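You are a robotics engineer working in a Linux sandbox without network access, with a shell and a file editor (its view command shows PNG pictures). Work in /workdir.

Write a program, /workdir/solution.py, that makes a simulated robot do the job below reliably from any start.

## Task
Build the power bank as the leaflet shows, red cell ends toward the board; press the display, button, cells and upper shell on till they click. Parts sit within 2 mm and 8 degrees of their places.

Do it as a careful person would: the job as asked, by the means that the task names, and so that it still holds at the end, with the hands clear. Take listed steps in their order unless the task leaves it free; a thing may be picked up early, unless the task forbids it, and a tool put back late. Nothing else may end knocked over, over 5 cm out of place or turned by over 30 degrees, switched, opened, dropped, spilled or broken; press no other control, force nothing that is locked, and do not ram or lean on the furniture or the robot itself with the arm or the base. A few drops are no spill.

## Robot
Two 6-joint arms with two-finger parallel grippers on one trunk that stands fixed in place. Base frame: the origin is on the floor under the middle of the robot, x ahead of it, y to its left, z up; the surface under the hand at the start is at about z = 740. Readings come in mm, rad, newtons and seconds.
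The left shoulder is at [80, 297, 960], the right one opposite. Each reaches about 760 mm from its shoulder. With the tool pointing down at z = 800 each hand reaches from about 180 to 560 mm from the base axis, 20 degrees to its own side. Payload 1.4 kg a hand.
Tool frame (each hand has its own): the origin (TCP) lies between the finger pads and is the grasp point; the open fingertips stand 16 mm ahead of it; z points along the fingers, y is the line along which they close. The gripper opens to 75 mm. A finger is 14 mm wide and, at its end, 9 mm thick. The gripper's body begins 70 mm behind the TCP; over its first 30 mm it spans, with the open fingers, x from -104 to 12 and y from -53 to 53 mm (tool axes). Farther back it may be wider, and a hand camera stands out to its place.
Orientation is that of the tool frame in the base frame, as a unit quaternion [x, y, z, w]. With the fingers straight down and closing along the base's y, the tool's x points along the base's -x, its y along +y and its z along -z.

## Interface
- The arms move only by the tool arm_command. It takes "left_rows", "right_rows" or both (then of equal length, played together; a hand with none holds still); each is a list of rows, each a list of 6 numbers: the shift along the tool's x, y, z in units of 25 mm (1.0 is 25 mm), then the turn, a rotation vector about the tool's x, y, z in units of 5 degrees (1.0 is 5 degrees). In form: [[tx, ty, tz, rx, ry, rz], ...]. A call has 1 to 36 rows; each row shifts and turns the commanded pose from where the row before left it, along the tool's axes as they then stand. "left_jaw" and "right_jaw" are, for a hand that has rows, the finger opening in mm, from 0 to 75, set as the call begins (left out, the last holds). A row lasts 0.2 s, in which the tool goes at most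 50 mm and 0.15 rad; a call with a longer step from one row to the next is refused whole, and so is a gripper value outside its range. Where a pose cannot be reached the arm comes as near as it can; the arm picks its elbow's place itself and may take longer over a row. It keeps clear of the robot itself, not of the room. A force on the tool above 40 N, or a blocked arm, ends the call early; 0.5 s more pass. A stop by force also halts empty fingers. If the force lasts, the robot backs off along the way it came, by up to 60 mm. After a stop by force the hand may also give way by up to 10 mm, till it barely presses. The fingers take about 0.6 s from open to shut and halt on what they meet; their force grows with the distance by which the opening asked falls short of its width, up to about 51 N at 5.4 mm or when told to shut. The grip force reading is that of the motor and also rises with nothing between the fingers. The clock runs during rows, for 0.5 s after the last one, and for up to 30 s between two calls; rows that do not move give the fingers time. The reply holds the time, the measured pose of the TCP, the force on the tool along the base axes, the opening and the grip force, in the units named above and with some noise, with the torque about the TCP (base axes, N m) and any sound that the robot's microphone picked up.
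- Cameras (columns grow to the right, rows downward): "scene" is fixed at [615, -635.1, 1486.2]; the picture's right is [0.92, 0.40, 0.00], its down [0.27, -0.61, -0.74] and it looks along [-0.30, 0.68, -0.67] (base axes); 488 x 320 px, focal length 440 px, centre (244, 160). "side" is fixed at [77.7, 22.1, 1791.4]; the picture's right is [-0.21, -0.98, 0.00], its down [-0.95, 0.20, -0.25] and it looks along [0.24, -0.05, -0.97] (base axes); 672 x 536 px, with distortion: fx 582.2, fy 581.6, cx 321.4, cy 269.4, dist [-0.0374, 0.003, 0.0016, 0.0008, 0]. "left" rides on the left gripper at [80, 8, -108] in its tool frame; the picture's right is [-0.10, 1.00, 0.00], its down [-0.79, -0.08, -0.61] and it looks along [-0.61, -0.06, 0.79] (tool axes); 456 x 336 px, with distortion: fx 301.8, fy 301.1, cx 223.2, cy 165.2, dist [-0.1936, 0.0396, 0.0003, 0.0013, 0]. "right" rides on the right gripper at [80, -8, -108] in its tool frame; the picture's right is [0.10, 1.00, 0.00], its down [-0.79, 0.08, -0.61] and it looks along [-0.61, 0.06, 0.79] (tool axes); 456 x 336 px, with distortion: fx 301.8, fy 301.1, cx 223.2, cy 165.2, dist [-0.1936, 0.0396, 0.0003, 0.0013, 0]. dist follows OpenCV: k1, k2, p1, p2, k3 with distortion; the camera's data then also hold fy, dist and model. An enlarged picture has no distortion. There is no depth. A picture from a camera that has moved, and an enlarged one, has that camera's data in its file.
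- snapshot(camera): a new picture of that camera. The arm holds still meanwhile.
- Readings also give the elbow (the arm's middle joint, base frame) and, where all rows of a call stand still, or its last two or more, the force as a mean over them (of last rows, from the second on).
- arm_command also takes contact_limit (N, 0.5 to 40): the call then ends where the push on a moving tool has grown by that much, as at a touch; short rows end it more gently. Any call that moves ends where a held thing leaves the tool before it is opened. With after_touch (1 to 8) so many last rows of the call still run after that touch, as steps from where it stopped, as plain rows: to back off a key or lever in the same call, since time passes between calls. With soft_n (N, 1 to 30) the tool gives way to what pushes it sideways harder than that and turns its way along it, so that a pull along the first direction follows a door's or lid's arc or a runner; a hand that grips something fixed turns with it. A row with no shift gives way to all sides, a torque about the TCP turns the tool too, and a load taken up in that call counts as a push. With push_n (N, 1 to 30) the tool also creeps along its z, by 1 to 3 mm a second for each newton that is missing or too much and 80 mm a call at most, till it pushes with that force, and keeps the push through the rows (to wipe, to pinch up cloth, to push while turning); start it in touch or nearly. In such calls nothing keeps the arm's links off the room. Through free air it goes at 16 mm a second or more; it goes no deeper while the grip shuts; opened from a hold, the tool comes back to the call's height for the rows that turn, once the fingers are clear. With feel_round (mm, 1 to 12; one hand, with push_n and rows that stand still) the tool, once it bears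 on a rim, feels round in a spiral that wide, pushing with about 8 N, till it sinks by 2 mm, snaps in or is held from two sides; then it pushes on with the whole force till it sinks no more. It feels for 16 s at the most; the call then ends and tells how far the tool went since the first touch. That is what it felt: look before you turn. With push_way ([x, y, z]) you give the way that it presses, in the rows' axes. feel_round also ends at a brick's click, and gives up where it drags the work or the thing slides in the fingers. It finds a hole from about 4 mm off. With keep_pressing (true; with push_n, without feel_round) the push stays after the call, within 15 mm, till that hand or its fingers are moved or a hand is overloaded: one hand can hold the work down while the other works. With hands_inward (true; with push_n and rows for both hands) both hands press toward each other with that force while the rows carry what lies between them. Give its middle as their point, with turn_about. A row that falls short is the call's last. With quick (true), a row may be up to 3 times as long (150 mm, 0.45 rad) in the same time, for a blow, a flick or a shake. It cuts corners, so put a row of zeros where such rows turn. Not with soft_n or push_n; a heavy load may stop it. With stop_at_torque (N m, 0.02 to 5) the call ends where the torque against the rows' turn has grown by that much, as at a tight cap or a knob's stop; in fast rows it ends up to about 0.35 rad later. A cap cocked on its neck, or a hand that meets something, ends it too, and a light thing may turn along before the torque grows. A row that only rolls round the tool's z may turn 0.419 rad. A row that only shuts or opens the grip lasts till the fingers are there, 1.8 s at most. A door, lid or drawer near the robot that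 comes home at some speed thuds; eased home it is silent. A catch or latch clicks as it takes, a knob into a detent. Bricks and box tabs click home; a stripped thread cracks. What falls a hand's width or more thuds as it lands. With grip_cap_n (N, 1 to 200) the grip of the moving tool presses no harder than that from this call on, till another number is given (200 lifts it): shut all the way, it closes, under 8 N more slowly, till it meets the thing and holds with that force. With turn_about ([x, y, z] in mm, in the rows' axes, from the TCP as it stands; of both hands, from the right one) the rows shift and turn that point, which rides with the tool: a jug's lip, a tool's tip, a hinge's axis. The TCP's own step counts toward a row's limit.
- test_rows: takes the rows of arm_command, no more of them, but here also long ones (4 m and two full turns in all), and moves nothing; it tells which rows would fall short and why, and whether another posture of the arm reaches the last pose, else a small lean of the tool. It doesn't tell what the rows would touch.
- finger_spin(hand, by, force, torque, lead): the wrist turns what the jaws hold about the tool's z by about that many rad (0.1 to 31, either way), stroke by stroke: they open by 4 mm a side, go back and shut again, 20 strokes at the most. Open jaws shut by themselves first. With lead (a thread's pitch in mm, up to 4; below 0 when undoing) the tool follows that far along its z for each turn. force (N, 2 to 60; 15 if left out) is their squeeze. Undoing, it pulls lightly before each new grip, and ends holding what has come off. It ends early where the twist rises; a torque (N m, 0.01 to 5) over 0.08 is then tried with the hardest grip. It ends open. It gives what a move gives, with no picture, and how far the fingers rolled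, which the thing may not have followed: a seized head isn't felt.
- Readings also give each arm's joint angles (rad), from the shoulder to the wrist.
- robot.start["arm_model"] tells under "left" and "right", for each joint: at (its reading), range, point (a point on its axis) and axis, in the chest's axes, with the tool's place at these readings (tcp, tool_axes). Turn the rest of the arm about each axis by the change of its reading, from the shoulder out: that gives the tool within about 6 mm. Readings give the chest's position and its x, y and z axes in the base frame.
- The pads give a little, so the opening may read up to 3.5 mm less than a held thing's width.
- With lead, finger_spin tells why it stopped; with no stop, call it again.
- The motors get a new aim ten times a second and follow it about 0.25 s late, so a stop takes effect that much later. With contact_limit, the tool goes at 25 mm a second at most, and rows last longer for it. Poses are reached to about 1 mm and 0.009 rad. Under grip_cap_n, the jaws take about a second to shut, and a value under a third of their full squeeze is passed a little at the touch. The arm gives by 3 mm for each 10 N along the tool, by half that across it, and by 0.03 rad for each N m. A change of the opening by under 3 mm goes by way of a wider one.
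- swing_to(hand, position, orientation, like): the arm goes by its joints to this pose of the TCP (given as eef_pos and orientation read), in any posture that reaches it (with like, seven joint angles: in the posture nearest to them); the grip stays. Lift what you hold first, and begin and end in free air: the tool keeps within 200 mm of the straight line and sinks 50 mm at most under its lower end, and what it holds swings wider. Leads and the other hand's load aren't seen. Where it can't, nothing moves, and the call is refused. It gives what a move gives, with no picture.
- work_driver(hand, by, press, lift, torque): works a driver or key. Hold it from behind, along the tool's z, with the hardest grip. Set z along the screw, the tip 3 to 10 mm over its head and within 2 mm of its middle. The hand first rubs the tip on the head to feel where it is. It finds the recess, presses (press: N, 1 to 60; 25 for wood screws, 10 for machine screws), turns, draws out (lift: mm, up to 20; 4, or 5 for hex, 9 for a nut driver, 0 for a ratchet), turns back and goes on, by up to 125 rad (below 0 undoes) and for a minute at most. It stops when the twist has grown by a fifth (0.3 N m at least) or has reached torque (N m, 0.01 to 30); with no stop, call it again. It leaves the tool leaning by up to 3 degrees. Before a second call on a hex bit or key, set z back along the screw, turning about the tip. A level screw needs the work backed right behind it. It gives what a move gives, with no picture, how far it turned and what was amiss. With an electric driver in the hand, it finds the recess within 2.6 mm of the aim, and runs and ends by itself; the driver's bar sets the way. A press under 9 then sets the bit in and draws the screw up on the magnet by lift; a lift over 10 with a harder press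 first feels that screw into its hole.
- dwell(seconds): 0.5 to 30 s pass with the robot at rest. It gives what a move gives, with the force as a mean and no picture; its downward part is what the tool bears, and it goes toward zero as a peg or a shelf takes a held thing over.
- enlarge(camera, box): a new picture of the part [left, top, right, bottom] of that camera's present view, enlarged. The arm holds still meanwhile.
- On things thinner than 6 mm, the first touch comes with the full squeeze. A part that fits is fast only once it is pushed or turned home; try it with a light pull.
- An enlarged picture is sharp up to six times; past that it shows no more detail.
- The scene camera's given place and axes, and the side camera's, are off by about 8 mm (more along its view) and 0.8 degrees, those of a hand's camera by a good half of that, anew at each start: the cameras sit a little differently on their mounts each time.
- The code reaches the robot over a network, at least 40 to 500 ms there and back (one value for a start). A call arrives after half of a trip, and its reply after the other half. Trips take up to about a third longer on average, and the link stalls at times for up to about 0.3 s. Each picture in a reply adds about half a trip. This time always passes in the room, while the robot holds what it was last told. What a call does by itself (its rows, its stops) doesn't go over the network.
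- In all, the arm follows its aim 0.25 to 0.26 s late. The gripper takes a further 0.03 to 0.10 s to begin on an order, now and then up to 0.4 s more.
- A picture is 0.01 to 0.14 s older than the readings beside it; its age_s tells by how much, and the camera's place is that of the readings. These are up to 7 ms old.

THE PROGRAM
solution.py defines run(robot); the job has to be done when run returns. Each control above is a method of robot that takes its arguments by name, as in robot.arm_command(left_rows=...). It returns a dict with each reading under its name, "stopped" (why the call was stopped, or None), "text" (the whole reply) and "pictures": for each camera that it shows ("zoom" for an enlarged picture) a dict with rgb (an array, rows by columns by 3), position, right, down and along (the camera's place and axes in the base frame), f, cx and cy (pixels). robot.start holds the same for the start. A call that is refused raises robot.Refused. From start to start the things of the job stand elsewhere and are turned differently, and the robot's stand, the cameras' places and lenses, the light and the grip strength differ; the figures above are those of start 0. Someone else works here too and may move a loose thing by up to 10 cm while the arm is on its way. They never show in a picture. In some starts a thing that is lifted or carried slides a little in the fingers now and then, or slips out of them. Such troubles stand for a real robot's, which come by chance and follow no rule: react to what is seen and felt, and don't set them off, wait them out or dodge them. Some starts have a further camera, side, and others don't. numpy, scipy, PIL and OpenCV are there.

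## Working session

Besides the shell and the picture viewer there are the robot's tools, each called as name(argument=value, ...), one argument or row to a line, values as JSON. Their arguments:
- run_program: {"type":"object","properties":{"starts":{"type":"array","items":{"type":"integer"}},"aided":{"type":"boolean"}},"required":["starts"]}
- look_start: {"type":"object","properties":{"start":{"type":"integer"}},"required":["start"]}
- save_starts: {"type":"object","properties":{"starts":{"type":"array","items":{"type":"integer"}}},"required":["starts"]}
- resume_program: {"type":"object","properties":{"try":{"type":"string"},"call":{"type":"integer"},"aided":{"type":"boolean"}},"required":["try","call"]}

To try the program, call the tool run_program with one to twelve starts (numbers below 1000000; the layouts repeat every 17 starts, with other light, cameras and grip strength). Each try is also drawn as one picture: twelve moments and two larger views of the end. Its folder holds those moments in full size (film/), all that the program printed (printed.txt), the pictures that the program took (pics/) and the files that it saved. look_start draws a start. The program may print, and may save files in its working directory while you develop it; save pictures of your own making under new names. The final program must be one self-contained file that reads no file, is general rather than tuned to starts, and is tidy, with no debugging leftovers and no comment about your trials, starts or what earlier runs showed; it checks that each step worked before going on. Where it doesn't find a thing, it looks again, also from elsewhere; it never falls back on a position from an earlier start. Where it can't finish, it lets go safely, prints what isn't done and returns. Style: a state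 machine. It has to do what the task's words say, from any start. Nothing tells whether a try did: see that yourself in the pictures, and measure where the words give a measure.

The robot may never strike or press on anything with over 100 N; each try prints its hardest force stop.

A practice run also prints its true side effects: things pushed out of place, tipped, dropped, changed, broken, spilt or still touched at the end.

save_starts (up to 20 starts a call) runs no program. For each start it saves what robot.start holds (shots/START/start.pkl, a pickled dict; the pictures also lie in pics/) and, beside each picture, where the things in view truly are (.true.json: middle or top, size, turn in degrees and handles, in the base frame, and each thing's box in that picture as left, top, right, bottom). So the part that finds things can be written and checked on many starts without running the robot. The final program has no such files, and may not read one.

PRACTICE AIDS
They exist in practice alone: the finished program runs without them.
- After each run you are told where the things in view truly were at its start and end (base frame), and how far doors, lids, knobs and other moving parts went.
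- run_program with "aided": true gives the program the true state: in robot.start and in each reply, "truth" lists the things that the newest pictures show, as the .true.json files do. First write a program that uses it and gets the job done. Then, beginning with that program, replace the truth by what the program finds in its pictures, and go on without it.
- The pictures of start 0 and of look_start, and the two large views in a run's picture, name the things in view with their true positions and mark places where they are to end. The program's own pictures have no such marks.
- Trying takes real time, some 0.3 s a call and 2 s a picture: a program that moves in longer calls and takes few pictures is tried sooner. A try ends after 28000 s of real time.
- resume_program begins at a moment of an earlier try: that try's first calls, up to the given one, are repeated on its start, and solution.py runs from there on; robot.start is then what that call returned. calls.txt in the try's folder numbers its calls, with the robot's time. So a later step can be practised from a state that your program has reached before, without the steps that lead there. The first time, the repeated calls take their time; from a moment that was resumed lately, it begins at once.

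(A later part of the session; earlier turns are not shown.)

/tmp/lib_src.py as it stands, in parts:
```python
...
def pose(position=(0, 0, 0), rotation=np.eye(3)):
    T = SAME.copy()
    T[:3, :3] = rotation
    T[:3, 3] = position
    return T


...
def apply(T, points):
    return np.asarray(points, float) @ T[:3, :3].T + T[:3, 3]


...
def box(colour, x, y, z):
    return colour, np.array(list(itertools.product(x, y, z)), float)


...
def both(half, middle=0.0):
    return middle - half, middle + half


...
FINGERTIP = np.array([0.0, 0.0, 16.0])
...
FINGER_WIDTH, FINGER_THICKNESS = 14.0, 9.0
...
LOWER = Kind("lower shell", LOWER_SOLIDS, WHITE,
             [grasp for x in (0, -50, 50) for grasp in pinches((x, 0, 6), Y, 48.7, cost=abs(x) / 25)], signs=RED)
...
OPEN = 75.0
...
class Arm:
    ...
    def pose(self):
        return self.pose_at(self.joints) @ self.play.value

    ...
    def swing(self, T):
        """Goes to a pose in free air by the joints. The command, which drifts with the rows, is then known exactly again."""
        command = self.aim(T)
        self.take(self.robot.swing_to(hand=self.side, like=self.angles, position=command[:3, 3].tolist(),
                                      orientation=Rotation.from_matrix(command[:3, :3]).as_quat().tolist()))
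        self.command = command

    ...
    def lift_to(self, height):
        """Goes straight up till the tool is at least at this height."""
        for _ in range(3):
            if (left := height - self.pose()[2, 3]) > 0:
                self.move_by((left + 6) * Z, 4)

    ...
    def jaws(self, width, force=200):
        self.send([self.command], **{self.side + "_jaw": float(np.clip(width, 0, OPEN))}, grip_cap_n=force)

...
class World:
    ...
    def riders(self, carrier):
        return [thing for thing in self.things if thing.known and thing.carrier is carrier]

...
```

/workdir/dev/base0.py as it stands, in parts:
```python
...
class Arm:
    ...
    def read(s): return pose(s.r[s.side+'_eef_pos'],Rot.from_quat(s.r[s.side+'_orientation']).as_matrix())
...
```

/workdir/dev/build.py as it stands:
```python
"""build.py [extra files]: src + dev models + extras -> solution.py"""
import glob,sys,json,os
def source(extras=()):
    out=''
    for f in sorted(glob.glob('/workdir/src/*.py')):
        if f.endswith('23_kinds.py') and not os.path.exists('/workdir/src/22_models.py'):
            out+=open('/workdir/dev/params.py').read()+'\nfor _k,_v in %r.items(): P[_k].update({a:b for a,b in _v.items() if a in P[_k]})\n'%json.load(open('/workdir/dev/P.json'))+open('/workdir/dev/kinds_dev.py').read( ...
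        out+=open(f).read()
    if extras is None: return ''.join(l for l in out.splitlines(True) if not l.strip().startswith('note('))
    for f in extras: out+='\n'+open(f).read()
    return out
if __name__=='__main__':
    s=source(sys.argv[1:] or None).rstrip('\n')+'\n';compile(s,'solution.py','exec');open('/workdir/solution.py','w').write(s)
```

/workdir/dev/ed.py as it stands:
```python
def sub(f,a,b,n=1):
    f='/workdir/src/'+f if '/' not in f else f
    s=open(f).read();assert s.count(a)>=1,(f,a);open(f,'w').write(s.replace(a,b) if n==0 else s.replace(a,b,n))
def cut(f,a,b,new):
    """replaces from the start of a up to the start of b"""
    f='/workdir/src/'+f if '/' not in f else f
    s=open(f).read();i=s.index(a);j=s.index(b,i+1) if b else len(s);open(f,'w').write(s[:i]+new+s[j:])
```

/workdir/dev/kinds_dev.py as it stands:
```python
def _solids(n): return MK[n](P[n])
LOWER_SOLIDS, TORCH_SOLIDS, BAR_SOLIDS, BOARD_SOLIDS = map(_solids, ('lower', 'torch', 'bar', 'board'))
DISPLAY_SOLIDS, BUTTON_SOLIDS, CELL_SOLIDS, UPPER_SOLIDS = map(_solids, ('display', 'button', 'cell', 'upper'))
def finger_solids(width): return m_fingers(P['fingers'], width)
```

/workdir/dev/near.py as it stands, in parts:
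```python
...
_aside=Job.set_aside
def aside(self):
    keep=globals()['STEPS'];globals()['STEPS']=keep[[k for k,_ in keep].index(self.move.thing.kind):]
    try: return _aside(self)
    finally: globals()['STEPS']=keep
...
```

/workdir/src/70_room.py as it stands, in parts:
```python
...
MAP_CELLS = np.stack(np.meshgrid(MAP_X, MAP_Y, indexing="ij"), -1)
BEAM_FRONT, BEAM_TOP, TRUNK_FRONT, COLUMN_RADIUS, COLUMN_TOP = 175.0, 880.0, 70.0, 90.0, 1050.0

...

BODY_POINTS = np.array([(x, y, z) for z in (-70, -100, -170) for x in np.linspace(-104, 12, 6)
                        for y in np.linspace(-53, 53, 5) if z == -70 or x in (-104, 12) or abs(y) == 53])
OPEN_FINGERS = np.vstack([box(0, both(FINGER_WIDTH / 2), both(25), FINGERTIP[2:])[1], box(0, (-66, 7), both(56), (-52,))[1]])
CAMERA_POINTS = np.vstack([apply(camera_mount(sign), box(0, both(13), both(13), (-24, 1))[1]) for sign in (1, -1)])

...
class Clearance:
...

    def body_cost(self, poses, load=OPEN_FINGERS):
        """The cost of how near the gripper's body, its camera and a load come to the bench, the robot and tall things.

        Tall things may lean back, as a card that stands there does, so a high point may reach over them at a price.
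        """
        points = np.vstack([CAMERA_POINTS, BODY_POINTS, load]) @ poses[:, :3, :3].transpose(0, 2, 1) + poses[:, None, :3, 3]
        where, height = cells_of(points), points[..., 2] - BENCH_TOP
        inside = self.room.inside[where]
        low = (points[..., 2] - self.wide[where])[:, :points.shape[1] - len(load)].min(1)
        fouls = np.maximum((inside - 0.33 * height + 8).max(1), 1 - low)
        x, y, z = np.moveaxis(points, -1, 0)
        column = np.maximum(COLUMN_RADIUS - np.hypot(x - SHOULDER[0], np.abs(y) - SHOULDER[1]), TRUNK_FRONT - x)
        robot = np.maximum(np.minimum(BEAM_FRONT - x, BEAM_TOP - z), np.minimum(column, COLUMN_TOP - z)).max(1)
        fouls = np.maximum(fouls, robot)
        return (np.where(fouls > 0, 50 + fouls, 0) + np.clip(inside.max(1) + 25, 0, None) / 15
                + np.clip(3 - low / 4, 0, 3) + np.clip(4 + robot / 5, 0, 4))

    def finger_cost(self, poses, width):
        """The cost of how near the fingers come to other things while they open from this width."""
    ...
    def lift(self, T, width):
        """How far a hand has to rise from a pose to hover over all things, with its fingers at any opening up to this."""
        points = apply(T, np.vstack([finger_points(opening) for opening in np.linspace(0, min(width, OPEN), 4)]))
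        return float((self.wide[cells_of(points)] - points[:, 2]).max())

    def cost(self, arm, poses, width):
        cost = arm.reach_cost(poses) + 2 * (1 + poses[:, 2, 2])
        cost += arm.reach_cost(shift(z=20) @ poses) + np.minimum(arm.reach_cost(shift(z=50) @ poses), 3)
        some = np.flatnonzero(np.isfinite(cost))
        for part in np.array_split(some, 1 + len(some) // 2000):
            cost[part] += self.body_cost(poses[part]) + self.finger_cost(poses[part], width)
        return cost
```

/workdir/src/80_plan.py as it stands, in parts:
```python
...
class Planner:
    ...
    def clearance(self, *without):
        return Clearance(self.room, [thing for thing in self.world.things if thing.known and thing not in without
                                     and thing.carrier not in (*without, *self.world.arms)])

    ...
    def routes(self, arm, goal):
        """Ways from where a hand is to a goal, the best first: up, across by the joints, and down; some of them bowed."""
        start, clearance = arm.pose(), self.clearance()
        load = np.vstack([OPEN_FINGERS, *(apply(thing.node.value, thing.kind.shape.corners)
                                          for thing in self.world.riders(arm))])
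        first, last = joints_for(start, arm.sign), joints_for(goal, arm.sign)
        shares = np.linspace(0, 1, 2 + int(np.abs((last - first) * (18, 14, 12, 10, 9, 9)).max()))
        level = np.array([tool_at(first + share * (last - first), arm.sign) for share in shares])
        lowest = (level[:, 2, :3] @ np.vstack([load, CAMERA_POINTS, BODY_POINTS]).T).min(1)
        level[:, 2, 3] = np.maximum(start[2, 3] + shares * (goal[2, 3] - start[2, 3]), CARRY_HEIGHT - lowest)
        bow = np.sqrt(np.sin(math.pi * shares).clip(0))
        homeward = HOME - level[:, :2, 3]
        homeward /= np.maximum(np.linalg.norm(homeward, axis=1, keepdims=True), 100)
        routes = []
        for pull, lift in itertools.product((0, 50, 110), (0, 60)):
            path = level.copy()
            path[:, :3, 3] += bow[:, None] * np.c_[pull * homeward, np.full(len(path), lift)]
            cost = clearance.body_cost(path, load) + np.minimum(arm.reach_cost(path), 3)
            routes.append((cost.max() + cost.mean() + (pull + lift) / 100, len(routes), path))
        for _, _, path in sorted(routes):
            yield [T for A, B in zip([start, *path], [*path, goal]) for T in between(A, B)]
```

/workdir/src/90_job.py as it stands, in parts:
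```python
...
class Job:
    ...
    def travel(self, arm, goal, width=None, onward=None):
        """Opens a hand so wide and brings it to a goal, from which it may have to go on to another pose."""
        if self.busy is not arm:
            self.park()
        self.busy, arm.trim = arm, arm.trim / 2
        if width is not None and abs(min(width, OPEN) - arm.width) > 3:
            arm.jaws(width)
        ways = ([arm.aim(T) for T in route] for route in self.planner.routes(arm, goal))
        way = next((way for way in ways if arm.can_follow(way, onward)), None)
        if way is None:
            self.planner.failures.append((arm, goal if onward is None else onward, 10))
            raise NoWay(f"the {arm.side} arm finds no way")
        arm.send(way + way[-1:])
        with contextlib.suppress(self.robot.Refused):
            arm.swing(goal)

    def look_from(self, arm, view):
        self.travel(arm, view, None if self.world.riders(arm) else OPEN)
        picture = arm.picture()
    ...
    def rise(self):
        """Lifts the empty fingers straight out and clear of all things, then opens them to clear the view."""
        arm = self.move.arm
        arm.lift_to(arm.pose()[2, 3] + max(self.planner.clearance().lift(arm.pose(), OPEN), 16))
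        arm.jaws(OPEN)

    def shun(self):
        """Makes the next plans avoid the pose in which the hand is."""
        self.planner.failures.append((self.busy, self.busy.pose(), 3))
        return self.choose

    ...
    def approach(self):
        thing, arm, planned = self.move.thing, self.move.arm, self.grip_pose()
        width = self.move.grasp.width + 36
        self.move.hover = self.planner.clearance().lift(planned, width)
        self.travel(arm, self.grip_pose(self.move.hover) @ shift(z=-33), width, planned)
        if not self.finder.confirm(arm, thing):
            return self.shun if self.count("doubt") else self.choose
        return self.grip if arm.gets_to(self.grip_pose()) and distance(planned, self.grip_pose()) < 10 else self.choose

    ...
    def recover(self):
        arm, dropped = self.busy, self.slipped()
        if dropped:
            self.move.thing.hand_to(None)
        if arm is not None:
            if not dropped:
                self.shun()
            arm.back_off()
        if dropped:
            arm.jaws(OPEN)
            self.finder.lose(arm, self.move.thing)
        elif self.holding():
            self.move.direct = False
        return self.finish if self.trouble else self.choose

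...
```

run_program(
  starts=[183,149,132],
)

```text
start 183: the program ran to its end; ended at 290 s after 196 calls; force stops 0; side effects: pb shell is still touched; picture: runs/034_start183/film.png
truly, at the start (base frame, mm): white lower shell middle [328.0, -134.0, 747.0], turned -136.0 degrees; black contact bar middle [263.0, -94.0, 748.0], turned 160.0 degrees; yellow torch module middle [478.0, -199.0, 751.0], turned 49.0 degrees; green charger board middle [225.0, -345.0, 744.0], turned -104.0 degrees; blue charge display middle [450.0, -160.0, 750.0], turned -73.0 degrees; red button cap middle [589.0, -104.0, 751.0], turned 24.0 degrees; purple cell middle [508.0, -27.0, 751.0], turned 172.0 degrees; purple cell middle [202.0, -213.0, 749.0], turned -127.0 degrees; purple cell middle [383.0, 34.0, 749.0], turned 139.0 degrees; purple cell middle [288.0, -220.0, 749.0], turned 44.0 degrees; grey upper shell middle [581.0, 121.0, 748.0], turned 14.0 degrees; leaflet middle [593.0, -398.0, 873.0], turned -150.0 degrees
truly, at the end (base frame, mm): white lower shell middle [328.0, -131.0, 772.0], turned -136.0 degrees; black contact bar middle [263.0, -94.0, 748.0], turned 160.0 degrees; yellow torch module middle [478.0, -199.0, 751.0], turned 49.0 degrees; green charger board middle [439.0, -42.0, 744.0], turned -151.0 degrees; blue charge display middle [450.0, -160.0, 750.0], turned -73.0 degrees; red button cap middle [589.0, -104.0, 751.0], turned 24.0 degrees; purple cell middle [508.0, -27.0, 751.0], turned 172.0 degrees; purple cell middle [202.0, -213.0, 749.0], turned -127.0 degrees; purple cell middle [383.0, 34.0, 749.0], turned 139.0 degrees; purple cell middle [289.0, -222.0, 749.0], turned 44.0 degrees; grey upper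 shell middle [581.0, 121.0, 748.0], turned 14.0 degrees; leaflet middle [593.0, -398.0, 873.0], turned -150.0 degrees
Interrupted: the right arm was stopped: out of reach
Interrupted: the right arm was stopped: out of reach
Interrupted: the right arm was stopped: out of reach
CRASH   ]]), width=48.7, fits=False, cost=2.0, rough=False)], faces=(array([-0., -0., -1.]),), turns=(array([[1., 0., 0., 0.],
       [0., 1., 0., 0.],
       [0., 0., 1., 0.],
       [0., 0., 0., 1.]]),), spin=None, signs=7, marks=(), number=1, entry=0.0, release=0.0, play=4.0, click=0.0) is not in list

start 149: the program ran to its end; ended at 234 s after 172 calls; force stops 0; side effects: pb shell is still touched; picture: runs/034_start149/film.png
truly, at the start (base frame, mm): white lower shell middle [328.0, -134.0, 747.0], turned -136.0 degrees; black contact bar middle [263.0, -94.0, 748.0], turned 160.0 degrees; yellow torch module middle [478.0, -199.0, 751.0], turned 49.0 degrees; green charger board middle [225.0, -345.0, 744.0], turned -104.0 degrees; blue charge display middle [450.0, -160.0, 750.0], turned -73.0 degrees; red button cap middle [589.0, -104.0, 751.0], turned 24.0 degrees; purple cell middle [508.0, -27.0, 751.0], turned 172.0 degrees; purple cell middle [202.0, -213.0, 749.0], turned -127.0 degrees; purple cell middle [383.0, 34.0, 749.0], turned 139.0 degrees; purple cell middle [288.0, -220.0, 749.0], turned 44.0 degrees; grey upper shell middle [581.0, 121.0, 748.0], turned 14.0 degrees; leaflet middle [593.0, -398.0, 873.0], turned -150.0 degrees
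truly, at the end (base frame, mm): white lower shell middle [328.0, -134.0, 771.0], turned -136.0 degrees; black contact bar middle [263.0, -94.0, 748.0], turned 160.0 degrees; yellow torch module middle [478.0, -199.0, 751.0], turned 49.0 degrees; green charger board middle [311.0, -31.0, 744.0], turned 179.0 degrees; blue charge display middle [450.0, -160.0, 750.0], turned -73.0 degrees; red button cap middle [589.0, -104.0, 751.0], turned 24.0 degrees; purple cell middle [508.0, -27.0, 751.0], turned 172.0 degrees; purple cell middle [202.0, -213.0, 749.0], turned -127.0 degrees; purple cell middle [383.0, 34.0, 749.0], turned 139.0 degrees; purple cell middle [289.0, -221.0, 749.0], turned 44.0 degrees; grey upper shell middle [581.0, 121.0, 748.0], turned 14.0 degrees; leaflet middle [593.0, -398.0, 873.0], turned -150.0 degrees
Interrupted: the right arm was stopped: out of reach
CRASH   ]]), width=48.7, fits=False, cost=2.0, rough=False)], faces=(array([-0., -0., -1.]),), turns=(array([[1., 0., 0., 0.],
       [0., 1., 0., 0.],
       [0., 0., 1., 0.],
       [0., 0., 0., 1.]]),), spin=None, signs=7, marks=(), number=1, entry=0.0, release=0.0, play=4.0, click=0.0) is not in list

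start 132: the program ran to its end; ended at 245 s after 179 calls; force stops 0; side effects: pb shell is still touched; picture: runs/034_start132/film.png
truly, at the start (base frame, mm): white lower shell middle [328.0, -134.0, 747.0], turned -136.0 degrees; black contact bar middle [263.0, -94.0, 748.0], turned 160.0 degrees; yellow torch module middle [478.0, -199.0, 751.0], turned 49.0 degrees; green charger board middle [225.0, -345.0, 744.0], turned -104.0 degrees; blue charge display middle [450.0, -160.0, 750.0], turned -73.0 degrees; red button cap middle [589.0, -104.0, 751.0], turned 24.0 degrees; purple cell middle [508.0, -27.0, 751.0], turned 172.0 degrees; purple cell middle [202.0, -213.0, 749.0], turned -127.0 degrees; purple cell middle [383.0, 34.0, 749.0], turned 139.0 degrees; purple cell middle [288.0, -220.0, 749.0], turned 44.0 degrees; grey upper shell middle [581.0, 121.0, 748.0], turned 14.0 degrees; leaflet middle [593.0, -398.0, 873.0], turned -150.0 degrees; red banana plug middle [142.0, -465.0, 745.0], turned -135.0 degrees; red test lead middle [42.0, -410.0, 743.0]; red banana plug middle [97.0, -510.0, 745.0], turned -135.0 degrees
truly, at the end (base frame, mm): white lower shell middle [329.0, -133.0, 771.0], turned -136.0 degrees; black contact bar middle [263.0, -94.0, 748.0], turned 160.0 degrees; yellow torch module middle [478.0, -199.0, 751.0], turned 49.0 degrees; green charger board middle [314.0, -31.0, 744.0], turned -180.0 degrees; blue charge display middle [450.0, -160.0, 750.0], turned -73.0 degrees; red button cap middle [589.0, -104.0, 751.0], turned 24.0 degrees; purple cell middle [508.0, -27.0, 751.0], turned 172.0 degrees; purple cell middle [202.0, -213.0, 749.0], turned -127.0 degrees; purple cell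 middle [383.0, 34.0, 749.0], turned 139.0 degrees; purple cell middle [290.0, -222.0, 749.0], turned 44.0 degrees; grey upper shell middle [581.0, 121.0, 748.0], turned 14.0 degrees; leaflet middle [593.0, -398.0, 873.0], turned -150.0 degrees; red banana plug middle [142.0, -465.0, 745.0], turned -135.0 degrees; red test lead middle [42.0, -410.0, 743.0]; red banana plug middle [97.0, -510.0, 745.0], turned -135.0 degrees
Interrupted: the right arm was stopped: out of reach
Interrupted: the right arm was stopped: out of reach
CRASH   ]]), width=48.7, fits=False, cost=2.0, rough=False)], faces=(array([-0., -0., -1.]),), turns=(array([[1., 0., 0., 0.],
       [0., 1., 0., 0.],
       [0., 0., 1., 0.],
       [0., 0., 0., 1.]]),), spin=None, signs=7, marks=(), number=1, entry=0.0, release=0.0, play=4.0, click=0.0) is not in list
```

```bash
cd /workdir; python3 dev/s.py '034_*' | cut -c1-260; for s in 183 149 132; do grep "REPLY\|plan" runs/034_start$s/notes.txt | cut -c1-200; done
```

```text
== 034_start132 , 1.]]),), spin=None, signs=7, marks=(), number=1, entry=0.0, release=0.0, play=4.0, click=0.0) is not in list
?upp 
121 boar R1~ 9: <121   plan [238.1, -348.1, 744.1] w 14 c 0.0 [-6.0, 17.0, 271.0, 26.0, -0.0, -14> a1 g(-0,0,-0) aside 
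149 cell R101~ 21: <149   plan [208.1, -215.1, 749.1] w 65 c 0.5 [14.0, 37.0, 252.0, 44.0, -18.0, 76> <None ["right hand out of reach, approached as far as the arm> <None ["right hand out of reach, approached as far as the arm> <156 REFUSED swing_to it found n
158 cell R101~ 24: <158   plan [207.9, -215.0, 749.1] w 65 c 0.5 [14.0, 37.0, 252.0, 44.0, -18.0, 76> <None ["right hand out of reach, approached as far as the arm> <None ["right hand out of reach, approached as far as the arm> 
165 lowe R1~ 8: <165   plan [207.8, -215.0, 749.1] w 49 c 0.0 [58.0, 64.0, 192.0, 58.0, 0.0, -21.> a2 g(1,-1,1) <179 Traceback (most recent call last):>
== 034_start149 , 1.]]),), spin=None, signs=7, marks=(), number=1, entry=0.0, release=0.0, play=4.0, click=0.0) is not in list
119 cell R101~ 12: <119   plan [218.1, -216.4, 749.1] w 65 c 0.5 [13.0, 40.0, 247.0, 46.0, -18.0, 75> <None ["right hand out of reach, approached as far as the arm> <126 REFUSED swing_to it found no way there; nothing moved> 
128 boar R1~ 8: <128   plan [239.0, -347.9, 744.1] w 14 c 0.0 [-6.0, 17.0, 270.0, 27.0, -0.0, -13> a2 g(0,1,-0) aside 
158 lowe R1~ 8: <158   plan [214.5, -215.7, 749.0] w 49 c 0.0 [56.0, 66.0, 189.0, 59.0, -0.0, -22> a2 g(-1,0,-0) <172 Traceback (most recent call last):>
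== 034_start183 , 1.]]),), spin=None, signs=7, marks=(), number=1, entry=0.0, release=0.0, play=4.0, click=0.0) is not in list
116 boar R1~ 9: <116   plan [238.4, -351.0, 744.1] w 14 c 0.0 [-8.0, 17.0, 270.0, 27.0, -0.0, -14> ?boa 
132 boar Rr~ 13: <132   plan [201.1, -309.2, 744.2] w 27 c 1.3 [-13.0, 61.0, 227.0, 72.0, -3.0, 7.> a1 g(1,1,-0) aside 
161 cell R101~ 12: <161   plan [210.1, -217.8, 749.0] w 65 c 0.5 [13.0, 38.0, 251.0, 44.0, -18.0, 76> <None ["right hand out of reach, approached as far as the arm> 
168 cell R101~ 14: <168   plan [210.1, -217.7, 749.0] w 65 c 0.5 [13.0, 38.0, 251.0, 44.0, -18.0, 76> <None ["right hand out of reach, approached as far as the arm> 
175 cell R101~ 17: <175   plan [210.1, -217.7, 749.0] w 65 c 0.5 [13.0, 38.0, 251.0, 44.0, -18.0, 76> <None ["right hand out of reach, approached as far as the arm> <None ["right hand out of reach, approached as far as the arm> 
182 lowe R1~ 8: <182   plan [210.1, -217.7, 749.0] w 49 c 0.0 [56.0, 65.0, 191.0, 58.0, -0.0, -22> a2 g(0,1,0) <196 Traceback (most recent call last):>
116   plan [238.4, -351.0, 744.1] w 14 c 0.0 [-8.0, 17.0, 270.0, 27.0, -0.0, -141.0]
132   plan [201.1, -309.2, 744.2] w 27 c 1.3 [-13.0, 61.0, 227.0, 72.0, -3.0, 7.0]
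161   plan [210.1, -217.8, 749.0] w 65 c 0.5 [13.0, 38.0, 251.0, 44.0, -18.0, 76.0]
166 REPLY None ["right hand out of reach, approached as far as the arm can: row 1 (row 1: the arm would meet the robot's body; short by 6.0 mm and 0.017 rad)"]
168   plan [210.1, -217.7, 749.0] w 65 c 0.5 [13.0, 38.0, 251.0, 44.0, -18.0, 76.0]
173 REPLY None ["right hand out of reach, approached as far as the arm can: row 1 (row 1: the arm would meet the robot's body; short by 3.0 mm and 0.0 rad)"]
175   plan [210.1, -217.7, 749.0] w 65 c 0.5 [13.0, 38.0, 251.0, 44.0, -18.0, 76.0]
180 REPLY None ["right hand out of reach, approached as far as the arm can: row 5 (row 5: the arm would meet the robot's body; short by 3.0 mm and 0.035 rad)"]
181 REPLY None ["right hand out of reach, approached as far as the arm can: row 3 (row 3: the arm would meet the robot's body; short by 12.0 mm and 0.0 rad)"]
182   plan [210.1, -217.7, 749.0] w 49 c 0.0 [56.0, 65.0, 191.0, 58.0, -0.0, -22.0]
119   plan [218.1, -216.4, 749.1] w 65 c 0.5 [13.0, 40.0, 247.0, 46.0, -18.0, 75.0]
124 REPLY None ["right hand out of reach, approached as far as the arm can: row 1 (row 1: the arm would meet the robot's body; short by 3.0 mm and 0.0 rad)"]
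128   plan [239.0, -347.9, 744.1] w 14 c 0.0 [-6.0, 17.0, 270.0, 27.0, -0.0, -139.0]
158   plan [214.5, -215.7, 749.0] w 49 c 0.0 [56.0, 66.0, 189.0, 59.0, -0.0, -22.0]
121   plan [238.1, -348.1, 744.1] w 14 c 0.0 [-6.0, 17.0, 271.0, 26.0, -0.0, -140.0]
149   plan [208.1, -215.1, 749.1] w 65 c 0.5 [14.0, 37.0, 252.0, 44.0, -18.0, 76.0]
154 REPLY None ["right hand out of reach, approached as far as the arm can: row 1 (row 1: the arm would meet the robot's body; short by 6.0 mm and 0.017 rad)"]
155 REPLY None ["right hand out of reach, approached as far as the arm can: row 2 (row 2: the arm would meet the robot's body; short by 5.0 mm and 0.0 rad)"]
158   plan [207.9, -215.0, 749.1] w 65 c 0.5 [14.0, 37.0, 252.0, 44.0, -18.0, 76.0]
163 REPLY None ["right hand out of reach, approached as far as the arm can: row 1 (row 1: the arm would meet the robot's body; short by 4.0 mm and 0.017 rad)"]
164 REPLY None ["right hand out of reach, approached as far as the arm can: row 1 (row 1: the arm would meet the robot's body; short by 5.0 mm and 0.0 rad)"]
165   plan [207.8, -215.0, 749.1] w 49 c 0.0 [58.0, 64.0, 192.0, 58.0, 0.0, -21.0]
```

```bash
cd /workdir; cat > /tmp/e.py <<'E'
exec(open('/workdir/dev/ed.py').read())
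sub('70_room.py','= 175.0, 880.0, 70.0','= 172.0, 880.0, 70.0')
sub('70_room.py','''BODY_POINTS = np.array(''','''def finger_corners(width):
    """The outer corners of the fingers' tips and roots."""
    return np.vstack([box(0, both(FINGER_WIDTH / 2), both(width / 2 + FINGER_THICKNESS), FINGERTIP[2:])[1],
                      box(0, (-66, FINGER_WIDTH / 2), both(width / 2 + 31), (-52,))[1]])


def opening(T, least, most):
    """The widest opening between these two at which the fingers keep clear of the robot's beam."""
    widths = np.linspace(min(most, OPEN), min(least, OPEN), 12)
    return next((width for width in widths if apply(T, finger_corners(width))[:, 0].min() > BEAM_FRONT + 10), widths[-1])


BODY_POINTS = np.array(''')
cut('70_room.py','OPEN_FINGERS = ','CAMERA_POINTS = ','')
sub('70_room.py','def body_cost(self, poses, load=OPEN_FINGERS):','def body_cost(self, poses, load):')
sub('70_room.py','''            cost[part] += self.body_cost(poses[part]) + self.finger_cost(poses[part], width)''','''            cost[part] += self.body_cost(poses[part], finger_corners(min(width + 18, OPEN))) + self.finger_cost(poses[part], width)''')
sub('80_plan.py','''        load = np.vstack([OPEN_FINGERS, *(apply(thing.node.value, thing.kind.shape.corners)
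                                          for thing in self.world.riders(arm))])''','''        load = np.vstack([finger_corners(arm.width), *(apply(thing.node.value, thing.kind.shape.corners)
                                                       for thing in self.world.riders(arm))])''')
sub('90_job.py','''        """Opens a hand so wide and brings it to a goal, from which it may have to go on to another pose."""''','''        """Brings a hand to a goal, from which it may have to go on to another pose, and opens it so wide."""''')
sub('90_job.py','''        if width is not None and abs(min(width, OPEN) - arm.width) > 3:
''','''        if width is not None and width < arm.width - 3:
''')
sub('90_job.py','''            arm.swing(goal)
''','''            arm.swing(goal)
        if width is not None and width > arm.width + 3:
            arm.jaws(width)
''')
sub('90_job.py','''        arm.lift_to(arm.pose()[2, 3] + max(self.planner.clearance().lift(arm.pose(), OPEN), 16))
        arm.jaws(OPEN)
''','''        arm.lift_to(arm.pose()[2, 3] + max(self.planner.clearance().lift(arm.pose(), OPEN), 16))
        arm.jaws(opening(arm.pose(), arm.width, OPEN))
''')
sub('90_job.py','''        width = self.move.grasp.width + 36
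''','''        width = opening(planned, self.move.grasp.width + 18, self.move.grasp.width + 36)
''')
sub('90_job.py','''    def shun(self):
        """Makes the next plans avoid the pose in which the hand is."""
        self.planner.failures.append((self.busy, self.busy.pose(), 3))''','''    def shun(self, price=3):
        """Makes the next plans avoid the pose in which the hand is."""
        self.planner.failures.append((self.busy, self.busy.pose(), price))''')
sub('90_job.py','''            if not dropped:
                self.shun()''','''            if not dropped:
                self.shun(8)''')
sub('90_job.py','''        if dropped:
            arm.jaws(OPEN)''','''        if dropped:
            arm.jaws(opening(arm.pose(), 18, OPEN))''')
sub('dev/far.py','''    keep=globals()['STEPS'];''','''    if self.move.thing.kind is LOWER: return _aside(self)
    keep=globals()['STEPS'];''')
sub('dev/near.py','''    keep=globals()['STEPS'];''','''    if self.move.thing.kind is LOWER: return _aside(self)
    keep=globals()['STEPS'];''')
E
python3 /tmp/e.py; grep -n "OPEN_FINGERS" src/*.py dev/*.py | cut -c1-100;  python3 dev/build.py dev/hooks.py dev/near.py; python3 dev/snap.py 034_start183 161 2>&1 | tail -1; cat dev/p4.py | head -20
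```

```text
exec(open('/workdir/dev/p2.py').read().split("if __name__")[0])
job=snap.load(sys.argv[1],globals());pl=job.planner;kind={k.name:k for k in KINDS}[sys.argv[2]]
t=job.world.loose(kind)[0];steps=STEPS[[k for k,_ in STEPS].index(kind):]
print(t.middle(),heading(t.pose()[:3,0])/DEG)
c=pl.grasp_costs(pl.clearance(t),kind,kind.grasps,t.pose()[None])[0]
for k in np.argsort(c.min(0))[:10]:
    g=kind.grasps[k];print(k,c[:,k],g.fits,g.width,g.G[:3,1],g.G[:3,2])
print(show(job,pl.plan([t],steps)))
```

run_program(
  starts=[183,149,200,16],
)

```text
start 183: the program ran to its end; ended at 266 s after 180 calls; force stops 0; side effects: none; picture: runs/035_start183/film.png
truly, at the start (base frame, mm): white lower shell middle [328.0, -134.0, 747.0], turned -136.0 degrees; black contact bar middle [263.0, -94.0, 748.0], turned 160.0 degrees; yellow torch module middle [478.0, -199.0, 751.0], turned 49.0 degrees; green charger board middle [225.0, -345.0, 744.0], turned -104.0 degrees; blue charge display middle [450.0, -160.0, 750.0], turned -73.0 degrees; red button cap middle [589.0, -104.0, 751.0], turned 24.0 degrees; purple cell middle [508.0, -27.0, 751.0], turned 172.0 degrees; purple cell middle [202.0, -213.0, 749.0], turned -127.0 degrees; purple cell middle [383.0, 34.0, 749.0], turned 139.0 degrees; purple cell middle [288.0, -220.0, 749.0], turned 44.0 degrees; grey upper shell middle [581.0, 121.0, 748.0], turned 14.0 degrees; leaflet middle [593.0, -398.0, 873.0], turned -150.0 degrees
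truly, at the end (base frame, mm): white lower shell middle [325.0, -136.0, 747.0], turned -136.0 degrees; black contact bar middle [263.0, -94.0, 748.0], turned 160.0 degrees; yellow torch module middle [478.0, -199.0, 751.0], turned 49.0 degrees; green charger board middle [432.0, -37.0, 744.0], turned 180.0 degrees; blue charge display middle [450.0, -160.0, 750.0], turned -73.0 degrees; red button cap middle [589.0, -104.0, 751.0], turned 24.0 degrees; purple cell middle [508.0, -27.0, 751.0], turned 172.0 degrees; purple cell middle [317.0, -18.0, 749.0], turned -151.0 degrees; purple cell middle [383.0, 34.0, 749.0], turned 139.0 degrees; purple cell middle [288.0, -220.0, 749.0], turned 44.0 degrees; grey upper shell middle [581.0, 121.0, 748.0], turned 14.0 degrees
Not done, as None. Still to be fitted: torch, contact bar, board, display, button, cell, cell, cell, cell, upper shell.

start 149: the program ran to its end; ended at 318 s after 207 calls; force stops 0; side effects: none; picture: runs/035_start149/film.png
truly, at the start (base frame, mm): white lower shell middle [328.0, -134.0, 747.0], turned -136.0 degrees; black contact bar middle [263.0, -94.0, 748.0], turned 160.0 degrees; yellow torch module middle [478.0, -199.0, 751.0], turned 49.0 degrees; green charger board middle [225.0, -345.0, 744.0], turned -104.0 degrees; blue charge display middle [450.0, -160.0, 750.0], turned -73.0 degrees; red button cap middle [589.0, -104.0, 751.0], turned 24.0 degrees; purple cell middle [508.0, -27.0, 751.0], turned 172.0 degrees; purple cell middle [202.0, -213.0, 749.0], turned -127.0 degrees; purple cell middle [383.0, 34.0, 749.0], turned 139.0 degrees; purple cell middle [288.0, -220.0, 749.0], turned 44.0 degrees; grey upper shell middle [581.0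, 121.0, 748.0], turned 14.0 degrees; leaflet middle [593.0, -398.0, 873.0], turned -150.0 degrees
truly, at the end (base frame, mm): white lower shell middle [363.0, -95.0, 747.0], turned -151.0 degrees; black contact bar middle [263.0, -94.0, 748.0], turned 160.0 degrees; yellow torch module middle [478.0, -199.0, 751.0], turned 49.0 degrees; green charger board middle [316.0, -31.0, 744.0], turned 180.0 degrees; blue charge display middle [450.0, -160.0, 750.0], turned -73.0 degrees; red button cap middle [589.0, -104.0, 751.0], turned 24.0 degrees; purple cell middle [508.0, -27.0, 751.0], turned 172.0 degrees; purple cell middle [435.0, 70.0, 749.0], turned -30.0 degrees; purple cell middle [383.0, 34.0, 749.0], turned 139.0 degrees; purple cell middle [287.0, -219.0, 749.0], turned 44.0 degrees; grey upper shell middle [581.0, 121.0, 748.0], turned 14.0 degrees
Not done, as None. Still to be fitted: torch, contact bar, board, display, button, cell, cell, cell, cell, upper shell.

start 200: the program ran to its end; ended at 302 s after 228 calls; force stops 0; side effects: none; picture: runs/035_start200/film.png
truly, at the start (base frame, mm): white lower shell middle [328.0, -134.0, 747.0], turned -136.0 degrees; black contact bar middle [263.0, -94.0, 748.0], turned 160.0 degrees; yellow torch module middle [478.0, -199.0, 751.0], turned 49.0 degrees; green charger board middle [225.0, -345.0, 744.0], turned -104.0 degrees; blue charge display middle [450.0, -160.0, 750.0], turned -73.0 degrees; red button cap middle [589.0, -104.0, 751.0], turned 24.0 degrees; purple cell middle [508.0, -27.0, 751.0], turned 172.0 degrees; purple cell middle [202.0, -213.0, 749.0], turned -127.0 degrees; purple cell middle [383.0, 34.0, 749.0], turned 139.0 degrees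; purple cell middle [288.0, -220.0, 749.0], turned 44.0 degrees; grey upper shell middle [581.0, 121.0, 748.0], turned 14.0 degrees; leaflet middle [593.0, -398.0, 873.0], turned -150.0 degrees; red banana plug middle [142.0, -465.0, 745.0], turned -135.0 degrees; red banana plug middle [97.0, -510.0, 745.0], turned -135.0 degrees
truly, at the end (base frame, mm): white lower shell middle [362.0, -98.0, 747.0], turned -151.0 degrees; black contact bar middle [263.0, -94.0, 748.0], turned 160.0 degrees; yellow torch module middle [478.0, -199.0, 751.0], turned 49.0 degrees; green charger board middle [314.0, -31.0, 744.0], turned 179.0 degrees; blue charge display middle [450.0, -160.0, 750.0], turned -73.0 degrees; red button cap middle [589.0, -104.0, 751.0], turned 24.0 degrees; purple cell middle [508.0, -27.0, 751.0], turned 172.0 degrees; purple cell middle [442.0, 70.0, 749.0], turned -31.0 degrees; purple cell middle [383.0, 34.0, 749.0], turned 139.0 degrees; purple cell middle [287.0, -219.0, 749.0], turned 44.0 degrees; grey upper shell middle [581.0, 121.0, 748.0], turned 14.0 degrees
Interrupted: the right arm was stopped: out of reach
Not done, as None. Still to be fitted: torch, contact bar, board, display, button, cell, cell, cell, cell, upper shell.

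start 16: the program ran to its end; ended at 272 s after 159 calls; force stops 0; side effects: none; picture: runs/035_start16/film.png
truly, at the start (base frame, mm): white lower shell middle [275.0, -23.0, 747.0], turned -101.0 degrees; black contact bar middle [421.0, -160.0, 742.0], turned 79.0 degrees; yellow torch module middle [203.0, 141.0, 748.0], turned 102.0 degrees; green charger board middle [533.0, 82.0, 744.0], turned -164.0 degrees; blue charge display middle [494.0, 185.0, 749.0], turned -108.0 degrees; red button cap middle [249.0, 158.0, 748.0], turned -49.0 degrees; purple cell middle [462.0, 87.0, 752.0], turned 79.0 degrees; purple cell middle [305.0, -156.0, 749.0], turned -165.0 degrees; purple cell middle [273.0, 145.0, 749.0], turned 107.0 degrees; purple cell middle [484.0, -199.0, 749.0], turned 2.0 degrees; grey upper shell middle [301.0, 327.0, 748.0], turned 44.0 degrees; red test lead middle [270.0, -360.0, 743.0]; red banana plug middle [379.0, -392.0, 745.0], turned -90.0 degrees; red banana plug middle [379.0, -328.0, 745.0], turned -90.0 degrees; black banana plug middle [380.0, -458.0, 745.0], turned -90.0 degrees
truly, at the end (base frame, mm): white lower shell middle [275.0, -23.0, 747.0], turned -101.0 degrees; black contact bar middle [421.0, -160.0, 742.0], turned 79.0 degrees; yellow torch module middle [506.0, 244.0, 749.0], turned 179.0 degrees; green charger board middle [533.0, 82.0, 744.0], turned -164.0 degrees; blue charge display middle [494.0, 185.0, 749.0], turned -108.0 degrees; red button cap middle [249.0, 158.0, 748.0], turned -49.0 degrees; purple cell middle [462.0, 87.0, 752.0], turned 79.0 degrees; purple cell middle [305.0, -156.0, 749.0], turned -165.0 degrees; purple cell middle [300.0, 143.0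, 749.0], turned -120.0 degrees; purple cell middle [484.0, -199.0, 749.0], turned 2.0 degrees; grey upper shell middle [301.0, 327.0, 748.0], turned 44.0 degrees; red test lead middle [270.0, -360.0, 743.0]; red banana plug middle [379.0, -328.0, 745.0], turned -90.0 degrees; red banana plug middle [379.0, -392.0, 745.0], turned -90.0 degrees; black banana plug middle [380.0, -458.0, 745.0], turned -90.0 degrees
Not done, as None. Still to be fitted: torch, contact bar, board, display, button, cell, cell, cell, cell, upper shell.
```

```bash
cd /workdir; python3 dev/build.py dev/hooks.py; python3 dev/s.py '035_*' | cut -c1-260; grep "REPLY" runs/035_start200/notes.txt | cut -c1-200; grep -n "rec board\|UNSEEN" runs/035_start183/notes.txt | tail
```

```text
== 035_start149  as None. Still to be fitted: torch, contact bar, board, display, button, cell, cell, cell, cell, upper shell.
124 boar R1~ 10: <124   plan [231.0, -348.1, 744.1] w 14 c 0.0 [-6.0, 15.0, 273.0, 26.0, -0.0, -14> a1 g(-1,-0,-0) aside 
151 lowe R1~ 8: <151   plan [204.3, -215.6, 749.1] w 49 c 0.0 [58.0, 63.0, 194.0, 57.0, -0.0, -21> a2 g(1,0,0) aside 
178 cell R51~ 14: <178   plan [204.1, -215.5, 749.1] w 18 c 0.0 [70.0, 66.0, 217.0, 78.0, 11.0, -21> a2 g(1,2,-0) aside
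== 035_start16  as None. Still to be fitted: torch, contact bar, board, display, button, cell, cell, cell, cell, upper shell.
93 cell L1~ 7: <93   plan [200.5, 141.1, 748.6] w 18 c 0.0 [-72.0, 46.0, 223.0, 45.0, 0.0, 54.0]> a2 g(-0,-1,2) aside 
124 torc Lr~ 13: <124   plan [200.7, 141.0, 748.6] w 11 c 1.7 [-45.0, 61.0, 221.0, 66.0, 31.0, -71> 
129 torc Lr~ 14: <129   plan [200.2, 141.5, 748.6] w 13 c 1.9 [-45.0, 61.0, 221.0, 66.0, 31.0, -71> a1 g(-1,-1,-0) aside
== 035_start183  as None. Still to be fitted: torch, contact bar, board, display, button, cell, cell, cell, cell, upper shell.
119 cell R101~ 12: <119   plan [216.0, -216.0, 749.1] w 65 c 0.5 [13.0, 39.0, 248.0, 46.0, -18.0, 76> a3 g(-0,2,0) aside 
147 boar R1~ 9: <147   plan [234.8, -346.4, 744.1] w 14 c 0.0 [-5.0, 16.0, 272.0, 26.0, -0.0, -13> a2 g(-1,0,-0) aside
== 035_start200  as None. Still to be fitted: torch, contact bar, board, display, button, cell, cell, cell, cell, upper shell.
127 boar R1~ 8: <127   plan [237.4, -346.5, 744.1] w 14 c 0.0 [-5.0, 17.0, 271.0, 26.0, -0.0, -14> a1 g(1,1,-1) aside 
154 cell R101~ 18: <154   plan [207.6, -214.2, 749.1] w 65 c 0.5 [15.0, 37.0, 252.0, 44.0, -18.0, 76> <None ["right hand out of reach, approached as far as the arm> <None ["right hand out of reach, approached as far as the arm> 
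161 lowe R1~ 8: <161   plan [207.5, -214.2, 749.1] w 49 c 0.0 [58.0, 64.0, 192.0, 58.0, -0.0, -21> a3 g(-2,-1,1) aside 
194 cell R51~ 13: <194   plan [207.3, -214.1, 749.1] w 18 c 0.0 [70.0, 67.0, 215.0, 79.0, 11.0, -22> a1 g(-0,-0,-1) aside
159 REPLY None ["right hand out of reach, approached as far as the arm can: row 1 (row 1: the arm would meet the robot's body; short by 3.0 mm and 0.0 rad)"]
160 REPLY None ["right hand out of reach, approached as far as the arm can: row 2 (row 2: the arm would meet the robot's body; short by 11.0 mm and 0.0 rad)"]
50:58   rec board False 0.06 0.23 23 1.00 [657.7, 212.6, 744.4] [-0.0, -0.0, -1.0]
51:59   rec board False 0.12 0.22 18 1.00 [751.4, 129.4, 743.7] [-0.0, -0.0, -1.0]
52:60   rec board False 0.18 0.41 31 0.90 [368.7, 118.1, 744.1] [0.0, 0.0, 1.0]
53:61   rec board False 0.19 0.42 34 0.65 [352.7, 89.3, 744.0] [-0.0, -0.0, -1.0]
60:71   rec board False 0.08 0.23 24 1.00 [663.1, 211.7, 743.5] [-0.0, -0.0, -1.0]
61:72   rec board False 0.07 0.23 26 1.00 [605.0, 266.5, 742.3] [-0.0, -0.0, -1.0]
62:73   rec board False -0.07 0.13 12 1.00 [761.7, -260.0, 756.0] [1.0, 0.0, 0.0]
69:88   rec board True 0.74 0.95 144 1.00 [236.8, -347.8, 746.8] [-0.0, -0.0, -1.0]
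123:152   rec board True 0.90 0.99 295 1.00 [234.3, -346.7, 745.1] [-0.0, -0.0, -1.0]
135:177   rec board True 0.91 0.96 289 1.00 [440.5, -35.7, 744.7] [-0.0, -0.0, -1.0]
```

```bash
cd /workdir; python3 dev/build.py dev/hooks.py
```

```text
(no output)
```

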